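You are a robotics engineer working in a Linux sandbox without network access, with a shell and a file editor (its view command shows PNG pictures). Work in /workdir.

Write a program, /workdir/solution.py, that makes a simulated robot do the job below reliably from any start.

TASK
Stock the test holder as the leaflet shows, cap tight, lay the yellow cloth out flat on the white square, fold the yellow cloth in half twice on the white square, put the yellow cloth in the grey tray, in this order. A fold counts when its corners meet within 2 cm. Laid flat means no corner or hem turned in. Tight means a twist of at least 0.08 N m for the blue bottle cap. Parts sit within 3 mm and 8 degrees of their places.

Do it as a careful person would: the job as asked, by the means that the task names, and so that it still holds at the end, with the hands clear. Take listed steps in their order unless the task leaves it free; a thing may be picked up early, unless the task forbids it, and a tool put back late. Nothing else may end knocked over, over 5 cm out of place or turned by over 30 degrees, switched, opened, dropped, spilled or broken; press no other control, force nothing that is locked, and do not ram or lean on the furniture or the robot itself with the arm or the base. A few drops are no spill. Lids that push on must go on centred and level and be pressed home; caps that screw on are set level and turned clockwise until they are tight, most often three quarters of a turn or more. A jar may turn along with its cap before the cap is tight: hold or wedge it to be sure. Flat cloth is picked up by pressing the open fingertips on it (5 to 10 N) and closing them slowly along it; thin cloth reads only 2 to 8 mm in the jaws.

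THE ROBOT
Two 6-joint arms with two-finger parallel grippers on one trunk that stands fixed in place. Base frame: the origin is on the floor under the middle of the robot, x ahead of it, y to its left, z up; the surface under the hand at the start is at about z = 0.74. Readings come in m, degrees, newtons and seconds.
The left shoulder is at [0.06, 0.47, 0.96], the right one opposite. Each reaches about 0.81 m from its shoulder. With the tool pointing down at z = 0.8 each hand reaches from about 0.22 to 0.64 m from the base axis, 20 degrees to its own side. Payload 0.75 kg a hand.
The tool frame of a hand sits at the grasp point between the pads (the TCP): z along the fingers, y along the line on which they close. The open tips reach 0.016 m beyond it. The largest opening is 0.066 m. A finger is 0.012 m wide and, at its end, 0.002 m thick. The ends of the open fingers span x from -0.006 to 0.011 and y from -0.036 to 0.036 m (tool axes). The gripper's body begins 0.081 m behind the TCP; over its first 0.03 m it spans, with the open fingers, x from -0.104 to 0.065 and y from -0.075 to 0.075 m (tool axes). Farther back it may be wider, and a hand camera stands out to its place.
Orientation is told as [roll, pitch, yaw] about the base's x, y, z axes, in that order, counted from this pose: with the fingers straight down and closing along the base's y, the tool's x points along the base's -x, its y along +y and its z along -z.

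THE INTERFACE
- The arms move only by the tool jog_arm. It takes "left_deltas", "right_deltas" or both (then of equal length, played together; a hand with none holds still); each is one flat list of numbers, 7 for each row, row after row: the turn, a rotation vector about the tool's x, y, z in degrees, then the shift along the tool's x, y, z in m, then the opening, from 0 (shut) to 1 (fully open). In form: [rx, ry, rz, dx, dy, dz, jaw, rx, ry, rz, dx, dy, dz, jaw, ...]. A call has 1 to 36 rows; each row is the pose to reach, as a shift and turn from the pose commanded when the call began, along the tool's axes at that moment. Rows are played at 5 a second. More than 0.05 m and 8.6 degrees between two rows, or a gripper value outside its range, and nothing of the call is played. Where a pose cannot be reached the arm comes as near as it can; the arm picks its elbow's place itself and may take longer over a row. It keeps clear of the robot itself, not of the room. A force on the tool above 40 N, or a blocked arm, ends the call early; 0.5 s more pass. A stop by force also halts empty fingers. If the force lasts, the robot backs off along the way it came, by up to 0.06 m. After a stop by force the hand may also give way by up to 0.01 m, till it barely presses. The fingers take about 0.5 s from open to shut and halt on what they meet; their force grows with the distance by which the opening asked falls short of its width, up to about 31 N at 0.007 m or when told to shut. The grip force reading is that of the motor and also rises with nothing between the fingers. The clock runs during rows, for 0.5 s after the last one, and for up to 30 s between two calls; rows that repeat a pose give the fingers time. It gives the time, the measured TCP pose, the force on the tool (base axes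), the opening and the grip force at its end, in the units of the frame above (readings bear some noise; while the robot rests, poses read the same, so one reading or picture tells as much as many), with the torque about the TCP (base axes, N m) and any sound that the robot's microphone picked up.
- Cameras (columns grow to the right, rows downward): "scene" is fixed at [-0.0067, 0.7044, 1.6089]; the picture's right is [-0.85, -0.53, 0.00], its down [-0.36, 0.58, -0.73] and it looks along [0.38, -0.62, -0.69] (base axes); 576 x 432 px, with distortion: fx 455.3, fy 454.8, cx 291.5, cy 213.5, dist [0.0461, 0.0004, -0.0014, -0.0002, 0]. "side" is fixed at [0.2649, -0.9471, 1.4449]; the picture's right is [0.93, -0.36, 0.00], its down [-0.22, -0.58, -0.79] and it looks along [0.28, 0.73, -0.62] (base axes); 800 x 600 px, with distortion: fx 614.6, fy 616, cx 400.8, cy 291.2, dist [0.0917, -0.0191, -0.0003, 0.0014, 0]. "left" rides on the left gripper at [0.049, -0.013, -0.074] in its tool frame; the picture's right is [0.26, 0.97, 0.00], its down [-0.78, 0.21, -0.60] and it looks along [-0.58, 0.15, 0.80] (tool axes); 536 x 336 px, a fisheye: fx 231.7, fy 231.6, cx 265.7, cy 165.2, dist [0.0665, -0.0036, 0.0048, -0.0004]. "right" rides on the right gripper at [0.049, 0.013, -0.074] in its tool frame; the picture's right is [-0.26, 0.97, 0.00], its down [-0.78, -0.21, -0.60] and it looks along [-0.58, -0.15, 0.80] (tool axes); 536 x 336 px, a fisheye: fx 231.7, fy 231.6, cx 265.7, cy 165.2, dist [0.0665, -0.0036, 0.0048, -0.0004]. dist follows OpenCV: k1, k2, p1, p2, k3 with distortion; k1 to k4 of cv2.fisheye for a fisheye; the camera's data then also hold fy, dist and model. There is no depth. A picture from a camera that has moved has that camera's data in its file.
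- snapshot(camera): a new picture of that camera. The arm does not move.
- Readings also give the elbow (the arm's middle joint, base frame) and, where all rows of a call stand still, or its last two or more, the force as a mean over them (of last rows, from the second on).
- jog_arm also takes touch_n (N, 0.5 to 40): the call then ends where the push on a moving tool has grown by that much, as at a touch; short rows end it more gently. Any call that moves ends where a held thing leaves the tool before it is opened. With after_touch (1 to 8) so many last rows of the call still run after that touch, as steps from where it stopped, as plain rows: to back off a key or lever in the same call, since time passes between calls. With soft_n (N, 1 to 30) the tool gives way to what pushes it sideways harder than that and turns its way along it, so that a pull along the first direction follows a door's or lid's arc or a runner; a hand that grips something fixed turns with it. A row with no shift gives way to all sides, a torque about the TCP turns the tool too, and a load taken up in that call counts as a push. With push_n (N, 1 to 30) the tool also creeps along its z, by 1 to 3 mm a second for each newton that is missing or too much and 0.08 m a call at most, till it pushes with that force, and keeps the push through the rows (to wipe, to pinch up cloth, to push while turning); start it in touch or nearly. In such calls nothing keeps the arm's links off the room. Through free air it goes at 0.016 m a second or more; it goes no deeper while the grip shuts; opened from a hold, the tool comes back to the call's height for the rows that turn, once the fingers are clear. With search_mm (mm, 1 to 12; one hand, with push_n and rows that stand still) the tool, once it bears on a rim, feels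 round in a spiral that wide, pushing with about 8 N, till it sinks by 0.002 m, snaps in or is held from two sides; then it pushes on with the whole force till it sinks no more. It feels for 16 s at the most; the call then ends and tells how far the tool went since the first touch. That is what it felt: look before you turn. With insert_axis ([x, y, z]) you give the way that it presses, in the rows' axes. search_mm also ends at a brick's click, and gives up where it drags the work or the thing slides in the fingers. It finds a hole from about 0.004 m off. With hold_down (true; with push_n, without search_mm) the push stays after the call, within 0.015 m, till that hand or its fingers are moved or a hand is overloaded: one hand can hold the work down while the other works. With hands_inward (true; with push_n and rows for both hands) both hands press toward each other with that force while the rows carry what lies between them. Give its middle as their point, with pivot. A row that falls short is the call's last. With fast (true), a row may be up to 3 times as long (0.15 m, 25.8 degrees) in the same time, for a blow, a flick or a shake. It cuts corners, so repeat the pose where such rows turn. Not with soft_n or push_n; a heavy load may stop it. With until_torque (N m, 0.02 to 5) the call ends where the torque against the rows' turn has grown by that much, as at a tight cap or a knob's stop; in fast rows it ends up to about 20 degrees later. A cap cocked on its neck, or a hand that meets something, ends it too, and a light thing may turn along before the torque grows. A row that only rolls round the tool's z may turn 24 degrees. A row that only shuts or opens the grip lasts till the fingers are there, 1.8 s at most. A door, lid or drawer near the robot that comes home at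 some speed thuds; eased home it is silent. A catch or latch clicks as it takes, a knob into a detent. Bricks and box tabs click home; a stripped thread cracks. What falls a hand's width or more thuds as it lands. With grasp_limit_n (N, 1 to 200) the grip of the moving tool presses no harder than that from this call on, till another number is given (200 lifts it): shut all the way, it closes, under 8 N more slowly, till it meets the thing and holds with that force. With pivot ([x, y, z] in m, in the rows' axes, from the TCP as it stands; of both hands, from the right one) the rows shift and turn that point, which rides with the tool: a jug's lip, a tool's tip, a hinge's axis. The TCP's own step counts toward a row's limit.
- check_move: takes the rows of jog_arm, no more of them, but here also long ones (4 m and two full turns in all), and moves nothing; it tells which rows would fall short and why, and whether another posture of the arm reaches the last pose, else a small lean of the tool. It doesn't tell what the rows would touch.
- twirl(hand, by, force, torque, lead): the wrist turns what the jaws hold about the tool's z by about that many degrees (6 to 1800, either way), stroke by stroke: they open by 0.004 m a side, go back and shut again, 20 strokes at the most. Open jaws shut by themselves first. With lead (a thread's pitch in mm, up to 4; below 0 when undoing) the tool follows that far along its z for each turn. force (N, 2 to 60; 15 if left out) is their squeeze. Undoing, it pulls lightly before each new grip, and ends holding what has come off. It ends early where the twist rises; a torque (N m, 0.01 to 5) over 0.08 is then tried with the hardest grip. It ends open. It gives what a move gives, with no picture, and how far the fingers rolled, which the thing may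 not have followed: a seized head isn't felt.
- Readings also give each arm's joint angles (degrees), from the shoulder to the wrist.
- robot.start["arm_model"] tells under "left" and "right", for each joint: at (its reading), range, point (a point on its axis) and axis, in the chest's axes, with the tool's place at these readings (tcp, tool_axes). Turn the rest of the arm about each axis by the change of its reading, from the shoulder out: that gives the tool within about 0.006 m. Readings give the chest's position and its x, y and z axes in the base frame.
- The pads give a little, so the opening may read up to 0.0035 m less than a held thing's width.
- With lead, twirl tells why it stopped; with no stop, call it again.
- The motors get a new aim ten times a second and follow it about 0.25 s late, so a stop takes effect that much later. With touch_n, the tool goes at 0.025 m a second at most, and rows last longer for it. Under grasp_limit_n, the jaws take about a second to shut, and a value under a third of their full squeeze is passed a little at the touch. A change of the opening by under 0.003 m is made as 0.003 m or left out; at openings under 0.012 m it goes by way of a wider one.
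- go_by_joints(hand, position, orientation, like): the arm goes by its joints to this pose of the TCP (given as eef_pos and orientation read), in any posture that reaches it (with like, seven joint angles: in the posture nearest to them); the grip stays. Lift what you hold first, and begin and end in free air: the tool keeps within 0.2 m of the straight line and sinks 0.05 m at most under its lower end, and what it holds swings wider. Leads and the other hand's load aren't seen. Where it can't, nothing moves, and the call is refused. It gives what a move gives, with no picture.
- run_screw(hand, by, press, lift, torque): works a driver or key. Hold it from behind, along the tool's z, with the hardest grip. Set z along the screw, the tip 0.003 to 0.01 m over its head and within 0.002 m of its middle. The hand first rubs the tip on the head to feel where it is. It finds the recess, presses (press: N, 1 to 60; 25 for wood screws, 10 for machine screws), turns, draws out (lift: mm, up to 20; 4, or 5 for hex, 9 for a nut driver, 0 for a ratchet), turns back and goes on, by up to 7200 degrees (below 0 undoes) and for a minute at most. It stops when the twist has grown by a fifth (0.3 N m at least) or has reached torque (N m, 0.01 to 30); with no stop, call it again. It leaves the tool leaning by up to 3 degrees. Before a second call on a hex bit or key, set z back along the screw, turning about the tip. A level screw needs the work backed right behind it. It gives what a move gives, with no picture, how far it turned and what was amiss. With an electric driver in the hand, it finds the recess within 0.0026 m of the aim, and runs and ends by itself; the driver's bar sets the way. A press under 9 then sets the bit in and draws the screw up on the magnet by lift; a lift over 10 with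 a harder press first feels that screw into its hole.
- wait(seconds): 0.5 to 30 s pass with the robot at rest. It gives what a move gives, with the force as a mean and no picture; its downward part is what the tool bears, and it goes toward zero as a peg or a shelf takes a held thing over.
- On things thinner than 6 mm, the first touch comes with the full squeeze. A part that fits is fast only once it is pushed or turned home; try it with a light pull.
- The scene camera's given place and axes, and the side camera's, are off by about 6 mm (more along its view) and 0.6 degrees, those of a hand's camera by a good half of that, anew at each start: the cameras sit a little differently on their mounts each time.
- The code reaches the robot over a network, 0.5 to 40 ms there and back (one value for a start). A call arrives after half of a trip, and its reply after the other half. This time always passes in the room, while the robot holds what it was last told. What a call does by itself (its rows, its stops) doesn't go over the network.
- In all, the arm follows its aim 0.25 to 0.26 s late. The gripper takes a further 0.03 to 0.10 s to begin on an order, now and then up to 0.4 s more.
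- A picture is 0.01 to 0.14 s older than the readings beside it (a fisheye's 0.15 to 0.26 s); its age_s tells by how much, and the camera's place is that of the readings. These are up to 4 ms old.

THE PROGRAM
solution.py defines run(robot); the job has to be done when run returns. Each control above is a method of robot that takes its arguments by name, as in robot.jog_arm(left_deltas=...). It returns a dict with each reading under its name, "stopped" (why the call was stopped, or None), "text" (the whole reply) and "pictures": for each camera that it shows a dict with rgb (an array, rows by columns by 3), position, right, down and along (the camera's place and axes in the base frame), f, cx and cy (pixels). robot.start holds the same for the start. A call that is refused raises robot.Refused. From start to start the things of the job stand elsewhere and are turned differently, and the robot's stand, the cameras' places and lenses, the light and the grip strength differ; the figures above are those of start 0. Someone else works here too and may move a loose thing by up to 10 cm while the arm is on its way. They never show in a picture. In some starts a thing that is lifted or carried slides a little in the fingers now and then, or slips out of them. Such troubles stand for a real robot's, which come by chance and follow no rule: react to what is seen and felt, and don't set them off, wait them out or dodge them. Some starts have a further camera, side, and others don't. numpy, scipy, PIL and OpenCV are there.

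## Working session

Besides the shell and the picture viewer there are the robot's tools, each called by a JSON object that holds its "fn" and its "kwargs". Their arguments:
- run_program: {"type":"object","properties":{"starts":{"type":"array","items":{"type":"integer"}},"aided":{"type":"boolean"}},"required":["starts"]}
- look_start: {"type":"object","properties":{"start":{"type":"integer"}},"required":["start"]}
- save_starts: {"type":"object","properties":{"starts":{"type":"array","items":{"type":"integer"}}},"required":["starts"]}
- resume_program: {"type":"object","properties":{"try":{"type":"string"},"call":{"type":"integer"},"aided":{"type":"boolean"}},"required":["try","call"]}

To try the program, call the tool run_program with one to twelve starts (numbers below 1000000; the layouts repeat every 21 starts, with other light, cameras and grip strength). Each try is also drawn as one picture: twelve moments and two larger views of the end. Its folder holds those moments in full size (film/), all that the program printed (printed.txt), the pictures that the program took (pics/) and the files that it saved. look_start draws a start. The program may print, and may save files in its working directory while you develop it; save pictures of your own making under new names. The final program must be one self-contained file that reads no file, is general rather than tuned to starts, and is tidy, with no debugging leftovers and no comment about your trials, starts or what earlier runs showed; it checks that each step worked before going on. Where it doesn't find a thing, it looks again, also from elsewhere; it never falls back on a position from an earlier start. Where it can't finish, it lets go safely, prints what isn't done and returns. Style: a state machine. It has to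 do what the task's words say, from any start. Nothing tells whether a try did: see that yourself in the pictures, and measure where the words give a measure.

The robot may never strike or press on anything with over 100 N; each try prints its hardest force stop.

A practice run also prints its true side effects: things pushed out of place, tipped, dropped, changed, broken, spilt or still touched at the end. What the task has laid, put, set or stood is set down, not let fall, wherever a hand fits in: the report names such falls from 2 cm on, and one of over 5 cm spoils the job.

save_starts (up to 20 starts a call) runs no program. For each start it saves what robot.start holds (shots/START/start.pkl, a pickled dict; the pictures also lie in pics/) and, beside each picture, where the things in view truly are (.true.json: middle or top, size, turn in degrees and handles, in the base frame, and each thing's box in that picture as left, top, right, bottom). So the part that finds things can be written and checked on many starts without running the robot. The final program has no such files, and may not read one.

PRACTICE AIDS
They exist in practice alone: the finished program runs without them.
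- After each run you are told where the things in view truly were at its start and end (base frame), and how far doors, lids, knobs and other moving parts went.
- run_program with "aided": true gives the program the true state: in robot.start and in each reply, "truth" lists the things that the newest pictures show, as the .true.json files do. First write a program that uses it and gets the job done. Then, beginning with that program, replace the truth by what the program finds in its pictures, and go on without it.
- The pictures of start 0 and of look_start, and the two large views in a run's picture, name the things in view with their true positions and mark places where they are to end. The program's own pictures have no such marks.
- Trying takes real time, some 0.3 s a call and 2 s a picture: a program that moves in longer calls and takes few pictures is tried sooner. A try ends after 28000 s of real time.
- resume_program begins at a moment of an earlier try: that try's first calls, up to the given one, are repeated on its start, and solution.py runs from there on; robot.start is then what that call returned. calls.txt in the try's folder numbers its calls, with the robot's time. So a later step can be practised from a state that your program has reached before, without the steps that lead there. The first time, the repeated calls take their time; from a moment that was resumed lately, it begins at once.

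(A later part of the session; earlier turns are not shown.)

{"fn": "run_program", "kwargs": {"starts": [5,26,47,68,9,30], "aided": true}}

```text
start 5: the program ran to its end; ended at 383 s after 263 calls; force stops 0; side effects: none; picture: runs/023_start5/film.png
truly, at the start (base frame, m): cleaner bottle middle [0.637, -0.376, 0.776], turned -72.0 degrees; black loupe middle [0.616, -0.499, 0.755], turned 135.0 degrees; orange brush middle [0.564, -0.127, 0.745], turned -179.0 degrees; green test cell middle [0.54, -0.357, 0.765], turned 7.0 degrees; green test cell middle [0.657, -0.323, 0.765], turned 22.0 degrees; green test cell middle [0.514, -0.209, 0.765], turned 102.0 degrees; blue bottle cap middle [0.66, -0.197, 0.747], turned -155.0 degrees; yellow cloth middle [0.39, -0.141, 0.76], its own corners [[0.358, -0.048, 0.741], [0.304, -0.153, 0.748], [0.351, -0.224, 0.741], [0.462, -0.125, 0.741]], 32% lying open; white square top [0.435, 0.09, 0.74], turned -90.0 degrees; grey tray top [0.355, -0.458, 0.743], turned -93.0 degrees; grey tray middle [0.355, -0.458, 0.751], turned -93.0 degrees; green safe speaker middle [0.347, -0.586, 0.756], turned -90.0 degrees; silver power switch middle [0.305, -0.586, 0.757], turned -90.0 degrees
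truly, at the end (base frame, m): cleaner bottle middle [0.637, -0.376, 0.776], turned -72.0 degrees; black loupe middle [0.616, -0.499, 0.755], turned 135.0 degrees; orange brush middle [0.577, -0.127, 0.745], turned -179.0 degrees; green test cell middle [0.54, -0.357, 0.765], turned 7.0 degrees; green test cell middle [0.657, -0.323, 0.765], turned 22.0 degrees; green test cell middle [0.514, -0.209, 0.765], turned 102.0 degrees; blue bottle cap middle [0.66, -0.197, 0.747], turned -155.0 degrees; yellow cloth middle [0.5, 0.009, 0.744], its own corners [[0.395, 0.08, 0.75], [0.483, 0.165, 0.741], [0.428, -0.073, 0.748], [0.485, -0.133, 0.746]], 52% lying open; white square top [0.435, 0.09, 0.74], turned -90.0 degrees; grey tray top [0.355, -0.458, 0.743], turned -93.0 degrees; blue t-shirt middle [0.505, 0.417, 0.757], its own corners (two of the hem, then the upper outer ends) [[0.35, 0.239, 0.767], [0.602, 0.361, 0.796], [0.644, 0.41, 0.799], [0.304, 0.541, 0.744]], the middle of its top edge [0.587, 0.537, 0.757], 30% lying open; grey tray middle [0.355, -0.458, 0.751], turned -93.0 degrees

start 26: the program ran to its end; ended at 298 s after 228 calls; force stops 0; side effects: none; picture: runs/023_start26/film.png
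truly, at the start (base frame, m): cleaner bottle middle [0.637, -0.376, 0.776], turned -72.0 degrees; black loupe middle [0.616, -0.499, 0.755], turned 135.0 degrees; orange brush middle [0.564, -0.127, 0.745], turned -179.0 degrees; green test cell middle [0.54, -0.357, 0.765], turned 7.0 degrees; green test cell middle [0.657, -0.323, 0.765], turned 22.0 degrees; green test cell middle [0.514, -0.209, 0.765], turned 102.0 degrees; blue bottle cap middle [0.66, -0.197, 0.747], turned -155.0 degrees; yellow cloth middle [0.39, -0.141, 0.76], its own corners [[0.358, -0.048, 0.741], [0.304, -0.153, 0.748], [0.351, -0.224, 0.741], [0.462, -0.125, 0.741]], 32% lying open; white square top [0.435, 0.09, 0.74], turned -90.0 degrees; grey tray top [0.355, -0.458, 0.743], turned -93.0 degrees; grey tray middle [0.355, -0.458, 0.751], turned -93.0 degrees; silver power switch middle [0.305, -0.586, 0.757], turned -90.0 degrees; green safe speaker middle [0.347, -0.586, 0.756], turned -90.0 degrees; silver power switch middle [0.305, -0.622, 0.757], turned -90.0 degrees; green safe speaker middle [0.347, -0.622, 0.756], turned -90.0 degrees; white parts board middle [0.325, -0.64, 0.747], turned -90.0 degrees
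truly, at the end (base frame, m): cleaner bottle middle [0.637, -0.376, 0.776], turned -72.0 degrees; black loupe middle [0.616, -0.499, 0.755], turned 135.0 degrees; orange brush middle [0.564, -0.127, 0.745], turned -179.0 degrees; green test cell middle [0.54, -0.357, 0.765], turned 7.0 degrees; green test cell middle [0.657, -0.323, 0.765], turned 22.0 degrees; green test cell middle [0.514, -0.209, 0.765], turned 102.0 degrees; blue bottle cap middle [0.66, -0.197, 0.747], turned -155.0 degrees; yellow cloth middle [0.429, 0.029, 0.749], its own corners [[0.434, 0.181, 0.741], [0.319, -0.01, 0.741], [0.345, -0.053, 0.741], [0.485, -0.023, 0.754]], 46% lying open; white square top [0.435, 0.09, 0.74], turned -90.0 degrees; grey tray top [0.355, -0.458, 0.743], turned -93.0 degrees; blue t-shirt middle [0.505, 0.417, 0.757], its own corners (two of the hem, then the upper outer ends) [[0.35, 0.239, 0.767], [0.602, 0.361, 0.796], [0.644, 0.41, 0.799], [0.304, 0.541, 0.744]], the middle of its top edge [0.587, 0.537, 0.757], 30% lying open; grey tray middle [0.355, -0.458, 0.751], turned -93.0 degrees

start 47: the program ran to its end; ended at 420 s after 289 calls; force stops 0; side effects: none; picture: runs/023_start47/film.png
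truly, at the start (base frame, m): cleaner bottle middle [0.637, -0.376, 0.776], turned -72.0 degrees; black loupe middle [0.616, -0.499, 0.755], turned 135.0 degrees; orange brush middle [0.564, -0.127, 0.745], turned -179.0 degrees; green test cell middle [0.54, -0.357, 0.765], turned 7.0 degrees; green test cell middle [0.657, -0.323, 0.765], turned 22.0 degrees; green test cell middle [0.514, -0.209, 0.765], turned 102.0 degrees; blue bottle cap middle [0.66, -0.197, 0.747], turned -155.0 degrees; yellow cloth middle [0.39, -0.141, 0.76], its own corners [[0.358, -0.048, 0.741], [0.304, -0.153, 0.748], [0.351, -0.224, 0.741], [0.462, -0.125, 0.741]], 32% lying open; white square top [0.435, 0.09, 0.74], turned -90.0 degrees; grey tray top [0.355, -0.458, 0.743], turned -93.0 degrees; grey tray middle [0.355, -0.458, 0.751], turned -93.0 degrees; green safe speaker middle [0.347, -0.586, 0.756], turned -90.0 degrees; silver power switch middle [0.305, -0.586, 0.757], turned -90.0 degrees; green safe speaker middle [0.347, -0.622, 0.756], turned -90.0 degrees; silver power switch middle [0.305, -0.622, 0.757], turned -90.0 degrees; white parts board middle [0.325, -0.64, 0.747], turned -90.0 degrees
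truly, at the end (base frame, m): cleaner bottle middle [0.637, -0.376, 0.776], turned -72.0 degrees; black loupe middle [0.616, -0.499, 0.755], turned 135.0 degrees; orange brush middle [0.564, -0.127, 0.745], turned -179.0 degrees; green test cell middle [0.54, -0.357, 0.765], turned 7.0 degrees; green test cell middle [0.657, -0.323, 0.765], turned 22.0 degrees; green test cell middle [0.514, -0.209, 0.765], turned 102.0 degrees; blue bottle cap middle [0.66, -0.197, 0.747], turned -155.0 degrees; yellow cloth middle [0.425, 0.022, 0.749], its own corners [[0.434, 0.179, 0.742], [0.329, 0.016, 0.741], [0.327, -0.048, 0.741], [0.474, -0.04, 0.747]], 46% lying open; white square top [0.435, 0.09, 0.74], turned -90.0 degrees; grey tray top [0.355, -0.458, 0.743], turned -93.0 degrees; blue t-shirt middle [0.505, 0.417, 0.757], its own corners (two of the hem, then the upper outer ends) [[0.35, 0.239, 0.767], [0.602, 0.361, 0.796], [0.644, 0.41, 0.799], [0.304, 0.541, 0.744]], the middle of its top edge [0.587, 0.537, 0.757], 30% lying open; grey tray middle [0.355, -0.458, 0.751], turned -93.0 degrees

start 68: the program ran to its end; ended at 386 s after 284 calls; force stops 0; side effects: none; picture: runs/023_start68/film.png
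truly, at the start (base frame, m): cleaner bottle middle [0.637, -0.376, 0.776], turned -72.0 degrees; black loupe middle [0.616, -0.499, 0.755], turned 135.0 degrees; orange brush middle [0.564, -0.127, 0.745], turned -179.0 degrees; green test cell middle [0.54, -0.357, 0.765], turned 7.0 degrees; green test cell middle [0.657, -0.323, 0.765], turned 22.0 degrees; green test cell middle [0.514, -0.209, 0.765], turned 102.0 degrees; blue bottle cap middle [0.66, -0.197, 0.747], turned -155.0 degrees; yellow cloth middle [0.39, -0.141, 0.76], its own corners [[0.358, -0.048, 0.741], [0.304, -0.153, 0.748], [0.351, -0.224, 0.741], [0.462, -0.125, 0.741]], 32% lying open; white square top [0.435, 0.09, 0.74], turned -90.0 degrees; grey tray top [0.355, -0.458, 0.743], turned -93.0 degrees; grey tray middle [0.355, -0.458, 0.751], turned -93.0 degrees; green safe speaker middle [0.347, -0.586, 0.756], turned -90.0 degrees; silver power switch middle [0.305, -0.586, 0.757], turned -90.0 degrees; green safe speaker middle [0.347, -0.622, 0.756], turned -90.0 degrees; silver power switch middle [0.305, -0.622, 0.757], turned -90.0 degrees; white parts board middle [0.325, -0.64, 0.747], turned -90.0 degrees
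truly, at the end (base frame, m): cleaner bottle middle [0.637, -0.376, 0.776], turned -72.0 degrees; black loupe middle [0.616, -0.499, 0.755], turned 135.0 degrees; orange brush middle [0.564, -0.127, 0.745], turned -179.0 degrees; green test cell middle [0.54, -0.357, 0.765], turned 7.0 degrees; green test cell middle [0.657, -0.323, 0.765], turned 22.0 degrees; green test cell middle [0.514, -0.209, 0.765], turned 102.0 degrees; blue bottle cap middle [0.66, -0.197, 0.747], turned -155.0 degrees; yellow cloth middle [0.421, 0.029, 0.744], its own corners [[0.287, 0.131, 0.742], [0.341, -0.054, 0.741], [0.55, -0.085, 0.741], [0.533, 0.104, 0.741]], 81% lying open; white square top [0.435, 0.09, 0.74], turned -90.0 degrees; grey tray top [0.355, -0.458, 0.743], turned -93.0 degrees; blue t-shirt middle [0.505, 0.417, 0.757], its own corners (two of the hem, then the upper outer ends) [[0.35, 0.239, 0.767], [0.602, 0.361, 0.796], [0.644, 0.41, 0.799], [0.304, 0.541, 0.744]], the middle of its top edge [0.587, 0.537, 0.757], 30% lying open; grey tray middle [0.355, -0.458, 0.751], turned -93.0 degrees

start 9: the program ran to its end; ended at 395 s after 249 calls; force stops 0; side effects: none; picture: runs/023_start9/film.png
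truly, at the start (base frame, m): cleaner bottle middle [0.559, -0.221, 0.776], turned 163.0 degrees; black loupe middle [0.621, 0.003, 0.755], turned -69.0 degrees; orange brush middle [0.639, -0.094, 0.745], turned 164.0 degrees; green test cell middle [0.58, -0.318, 0.765], turned 53.0 degrees; green test cell middle [0.538, -0.13, 0.765], turned 150.0 degrees; green test cell middle [0.666, -0.165, 0.765], turned -96.0 degrees; blue bottle cap middle [0.671, -0.452, 0.747], turned -171.0 degrees; yellow cloth middle [0.414, -0.223, 0.757], its own corners [[0.374, -0.148, 0.741], [0.335, -0.24, 0.748], [0.38, -0.318, 0.746], [0.501, -0.217, 0.741]], 31% lying open; white square top [0.435, 0.09, 0.74], turned -90.0 degrees; grey tray top [0.357, -0.426, 0.743], turned -83.0 degrees; folded blue t-shirt middle [0.454, 0.736, 0.769], turned -89.0 degrees; folded blue t-shirt middle [0.459, 0.742, 0.75], turned -91.0 degrees; grey tray middle [0.357, -0.426, 0.751], turned -83.0 degrees; blue t-shirt middle [0.505, 0.417, 0.757], its own corners (two of the hem, then the upper outer ends) [[0.35, 0.239, 0.767], [0.602, 0.361, 0.796], [0.644, 0.41, 0.799], [0.304, 0.541, 0.744]], the middle of its top edge [0.587, 0.537, 0.757], 30% lying open; silver power switch middle [0.305, -0.586, 0.757], turned -90.0 degrees; green safe speaker middle [0.347, -0.586, 0.756], turned -90.0 degrees
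truly, at the end (base frame, m): cleaner bottle middle [0.559, -0.221, 0.776], turned 163.0 degrees; black loupe middle [0.621, 0.003, 0.755], turned -69.0 degrees; orange brush middle [0.639, -0.094, 0.745], turned 164.0 degrees; green test cell middle [0.58, -0.318, 0.765], turned 53.0 degrees; green test cell middle [0.571, -0.135, 0.747], turned 85.0 degrees; green test cell middle [0.666, -0.165, 0.765], turned -96.0 degrees; blue bottle cap middle [0.671, -0.452, 0.747], turned -171.0 degrees; yellow cloth middle [0.415, 0.043, 0.746], its own corners [[0.542, 0.076, 0.743], [0.338, 0.172, 0.741], [0.508, 0.059, 0.741], [0.408, -0.088, 0.744]], 49% lying open; white square top [0.435, 0.09, 0.74], turned -90.0 degrees; grey tray top [0.357, -0.426, 0.743], turned -83.0 degrees; blue t-shirt middle [0.505, 0.417, 0.757], its own corners (two of the hem, then the upper outer ends) [[0.35, 0.239, 0.767], [0.602, 0.361, 0.796], [0.644, 0.41, 0.799], [0.304, 0.541, 0.744]], the middle of its top edge [0.587, 0.537, 0.757], 30% lying open; grey tray middle [0.357, -0.426, 0.751], turned -83.0 degrees

start 30: the program ran to its end; ended at 424 s after 294 calls; force stops 0; side effects: none; picture: runs/023_start30/film.png
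truly, at the start (base frame, m): cleaner bottle middle [0.559, -0.221, 0.776], turned 163.0 degrees; black loupe middle [0.621, 0.003, 0.755], turned -69.0 degrees; orange brush middle [0.639, -0.094, 0.745], turned 164.0 degrees; green test cell middle [0.58, -0.318, 0.765], turned 53.0 degrees; green test cell middle [0.538, -0.13, 0.765], turned 150.0 degrees; green test cell middle [0.666, -0.165, 0.765], turned -96.0 degrees; blue bottle cap middle [0.671, -0.452, 0.747], turned -171.0 degrees; yellow cloth middle [0.414, -0.223, 0.757], its own corners [[0.374, -0.148, 0.741], [0.335, -0.24, 0.748], [0.38, -0.318, 0.746], [0.501, -0.217, 0.741]], 31% lying open; white square top [0.435, 0.09, 0.74], turned -90.0 degrees; grey tray top [0.357, -0.426, 0.743], turned -83.0 degrees; folded blue t-shirt middle [0.454, 0.736, 0.769], turned -89.0 degrees; blue t-shirt middle [0.505, 0.417, 0.757], its own corners (two of the hem, then the upper outer ends) [[0.35, 0.239, 0.767], [0.602, 0.361, 0.796], [0.644, 0.41, 0.799], [0.304, 0.541, 0.744]], the middle of its top edge [0.587, 0.537, 0.757], 30% lying open; grey tray middle [0.357, -0.426, 0.751], turned -83.0 degrees; yellow box middle [0.7, 0.645, 0.752], turned -86.0 degrees; green safe speaker middle [0.347, -0.586, 0.756], turned -90.0 degrees; silver power switch middle [0.305, -0.586, 0.757], turned -90.0 degrees
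truly, at the end (base frame, m): cleaner bottle middle [0.559, -0.221, 0.776], turned 163.0 degrees; black loupe middle [0.621, 0.003, 0.755], turned -69.0 degrees; orange brush middle [0.639, -0.094, 0.745], turned 164.0 degrees; green test cell middle [0.58, -0.318, 0.765], turned 53.0 degrees; green test cell middle [0.538, -0.13, 0.765], turned 150.0 degrees; green test cell middle [0.666, -0.165, 0.765], turned -96.0 degrees; blue bottle cap middle [0.671, -0.452, 0.747], turned -171.0 degrees; yellow cloth middle [0.397, 0.021, 0.743], its own corners [[0.334, 0.124, 0.741], [0.3, -0.109, 0.741], [0.529, -0.089, 0.741], [0.492, 0.162, 0.741]], 85% lying open; white square top [0.435, 0.09, 0.74], turned -90.0 degrees; grey tray top [0.357, -0.426, 0.743], turned -83.0 degrees; grey tray middle [0.357, -0.426, 0.751], turned -83.0 degrees; blue t-shirt middle [0.505, 0.417, 0.757], its own corners (two of the hem, then the upper outer ends) [[0.35, 0.239, 0.767], [0.602, 0.361, 0.796], [0.644, 0.41, 0.799], [0.304, 0.541, 0.744]], the middle of its top edge [0.587, 0.537, 0.757], 30% lying open
```

```bash
cd /workdir; for s in 5 26 47 68 9 30; do echo == $s; tail -n +2 runs/023_start$s/out.txt | grep -v "true\|area\|no lay" | sed -E "s/array//g; s/\[\(\(.*side/side/; s/ +/ /g; s/0\.00//g; s/[()']//g; s/the commanded pose.*one//" | cut -c1-70 | tr '\n' '|'; echo; done; python3 tools/sh.py 9 176 023_start{5,26,47,68,9,30}
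```

```text
== 5
 tow left [ 0.352 -0.062]| took [left, 21, 21.2]| lay 3.1 4.1 side -1.0 turn -7| took [left, 07, 0.0, right, 18, 21.5]| lead stopped stopped in row 3 left hand: the held thing left the tool| stretch 0.171 0.332 07 18| tow left [ 0.334 -0.072]| took [left, 2, 7.4]| lay 1.2 3.9 side -1.0 turn -21| took [left, 14, 21.0, right, 17, 21.1]| stretch 0.233 0.284 14 17| lay 1.8 2.6 side -1.0 turn -3| took [left, 2, 3.6, right, 22, 20.9]| stretch 0.223 0.255 2 22| lay 2.3 2.7 side -1.0 turn -5| took [left, 15, 21.5, right, 2, 20.9]| stretch 0.24 0.273 15 2| lay 2.8 2.7 side -1.0 turn -3| lead stopped stopped in row 4 left hand: the held thing left the tool| took [left, 0.0, 16.9, right, 2, 21.1]|FAILED Movedthe fingers did not get hold of the cloth| lay 2.7 2.7 side 1.0 turn -20| lead stopped stopped in row 4 right hand: the held thing left the too| took [left, 04, 0.0, right, 0.0, 16.5]|FAILED Movedthe fingers did not get hold of the cloth|
== 26
 tow left [ 0.35 -0.06]| took [left, 22, 3.6]| lay 1.9 2.8 side 1.0 turn 37| took [left, 15, 32.7, right, 0.0, 25.8]|FAILED Movedthe fingers did not get hold of the cloth| lay 1.9 3.4 side 1.0 turn 34| took [left, 15, 33.5, right, 0.0, 0.1]|FAILED Movedthe fingers did not get hold of the cloth| lay 2.3 3.3 side 1.0 turn 33| lead stopped stopped in row 4 right hand: the held thing left the too| took [left, 19, 10.7, right, 0.0, 24.8]|FAILED Movedthe fingers did not get hold of the cloth| lay 2.3 4.1 side 1.0 turn 32| took [left, 19, 5.0, right, 0.0, 25.5]|FAILED Movedthe fingers did not get hold of the cloth| lay 2.5 3.9 side 1.0 turn 33| lead stopped stopped in row 4 right hand: the held thing left the too| took [left, 15, 32.6, right, 0.0, 25.7]|FAILED Movedthe fingers did not get hold of the cloth| lay 2.2 3.3 side 1.0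 turn 32| took [left, 15, 32.6, right, 03, 0.0]|FAILED Movedthe fingers did not get hold of the cloth| lay 1.8 4.2 side 1.0 turn 29| lead stopped stopped in row 4 right hand: the held thing left the too| took [left, 19, 10.0, right, 0.0, 25.7]|FAILED Movedthe fingers did not get hold of the cloth|
== 47
 tow left [ 0.35 -0.062]| took [left, 19, 33.0]| lay 2.2 3.2 side -1.0 turn -8| took [left, 19, 32.8, right, 0.0, 26.2]|FAILED Movedthe fingers did not get hold of the cloth| lay 2.3 4.6 side 1.0 turn 34| lead stopped stopped in row 4 left hand: the held thing left the tool| took [left, 0.0, 25.4, right, 19, 33.4]|FAILED Movedthe fingers did not get hold of the cloth| lay 2.4 4.2 side 1.0 turn 33| lead stopped stopped in row 4 left hand: the held thing left the tool| took [left, 0.0, 25.7, right, 19, 33.4]|FAILED Movedthe fingers did not get hold of the cloth| lay 3.0 3.6 side 1.0 turn 31| lead stopped stopped in row 4 left hand: the held thing left the tool| took [left, 0.0, 25.7, right, 19, 33.1]|FAILED Movedthe fingers did not get hold of the cloth| lay 2.6 2.7 side 1.0 turn 23| lead stopped stopped in row 4 right hand: the held thing left the too| took [left, 38, 11.6, right, 0.0, 25.8]|FAILED Movedthe fingers did not get hold of the cloth| lay 2.4 2.5 side 1.0 turn 23| lead stopped stopped in row 4 right hand: the held thing left the too| took [left, 15, 32.8, right, 0.0, 26.2]|FAILED Movedthe fingers did not get hold of the cloth| lay 2.4 2.7 side 1.0 turn 22| lead stopped stopped in row 4 right hand: the held thing left the too| took [left, 23, 3.4, right, 0.0, 26.2]|FAILED Movedthe fingers did not get hold of the cloth|
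== 68
 tow left [ 0.35 -0.062]| took [left, 2, 29.0]| lay 2.9 3.1 side -1.0 turn -6| lead stopped stopped in row 4 left hand: the held thing left the tool| took [left, 0.0, 22.4, right, 2, 9.4]|FAILED Movedthe fingers did not get hold of the cloth| lay 3.3 3.4 side -1.0 turn -4| lead stopped stopped in row 4 left hand: the held thing left the tool| took [left, 0.0, 22.7, right, 2, 28.9]|FAILED Movedthe fingers did not get hold of the cloth| tow left [0.46 0.13]| took [left, 18, 29.0]| lay 2.9 4.2 side 1.0 turn 76| took [left, 2, 29.3, right, 18, 28.7]| stretch 0.181 0.185 2 16| lay 1.7 3.5 side -1.0 turn -2| lead stopped stopped in row 4 right hand: the held thing left the too| took [left, 0.0, 21.9, right, 0.0, 22.3]|FAILED Movedthe fingers did not get hold of the cloth| lay 1.6 3.2 side -1.0 turn -1| lead stopped stopped in row 4 right hand: the held thing left the too| took [left, 0.0, 22.6, right, 0.0, 22.6]|FAILED Movedthe fingers did not get hold of the cloth| lay 1.6 3.4 side 1.0 turn 89| lead stopped stopped in row 4 left hand: the held thing left the tool| took [left, 0.0, 23.1, right, 0.0, 22.6]|FAILED Movedthe fingers did not get hold of the cloth|
== 9
 tow right [ 0.364 -0.17 ]| took [right, 2, 33.1]| lay 2.7 4.5 side 1.0 turn -36| lead stopped stopped in row 4 right hand: the held thing left the too| took [left, 17, 33.3, right, 0.0, 25.6]|FAILED Movedthe fingers did not get hold of the cloth| lay 2.8 3.7 side 1.0 turn -40| lead stopped stopped in row 4 right hand: the held thing left the too| took [left, 2, 5.0, right, 0.0, 25.7]|FAILED Movedthe fingers did not get hold of the cloth| lay 4.6 2.8 side -1.0 turn -27| took [left, 17, 33.1, right, 17, 33.4]| stretch 0.197 0.278 17 17| lay 1.0 2.5 side 1.0 turn -24| lead stopped stopped in row 4 right hand: the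 held thing left the too| took [left, 2, 10.2, right, 07, 0.1]| stretch 0.223 0.335 2 07| tow left [0.55 0.094]| took [left, 0.0, 25.8]|FAILED Movedthe fingers did not get hold of the cloth| tow left [0.548 0.082]| took [left, 2, 33.1]| lay 2.9 5.2 side -1.0 turn 37| lead stopped stopped in row 4 left hand: the held thing left the tool| took [left, 0.0, 25.4, right, 17, 32.7]|FAILED Movedthe fingers did not get hold of the cloth|
== 30
 tow right [ 0.426 -0.176]| took [right, 17, 33.4]| lay 4.0 2.5 side -1.0 turn -22| lead stopped stopped in row 4 right hand: the held thing left the too| took [left, 2, 12.1, right, 0.0, 25.8]|FAILED Movedthe fingers did not get hold of the cloth| lay 3.7 2.5 side -1.0 turn -23| lead stopped stopped in row 4 right hand: the held thing left the too| took [left, 17, 8.4, right, 0.0, 25.8]|FAILED Movedthe fingers did not get hold of the cloth| lay 3.9 2.2 side 1.0 turn 2| took [left, 27, 5.0, right, 17, 32.8]| stretch 0.192 0.202 27 17| lay 1.8 4.6 side -1.0 turn 80| lead stopped stopped in row 4 left hand: the held thing left the tool| took [left, 0.0, 26.3, right, 17, 32.6]|FAILED Movedthe fingers did not get hold of the cloth| lay 2.0 4.7 side -1.0 turn 80| took [left, 0.0, 25.6, right, 17, 33.2]|FAILED Movedthe fingers did not get hold of the cloth| lay 2.5 2.1 side -1.0 turn -8| lead stopped stopped in row 4 left hand: the held thing left the tool| took [left, 0.0, 25.7, right, 0.0, 25.8]|FAILED Movedthe fingers did not get hold of the cloth| lay 1.4 2.3 side -1.0 turn -8| lead stopped stopped in row 4 right hand: the held thing left the too| took [left, 0.0, 0.0, right, 0.0, 0.0]|FAILED Movedthe fingers did not get hold of the cloth|
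```

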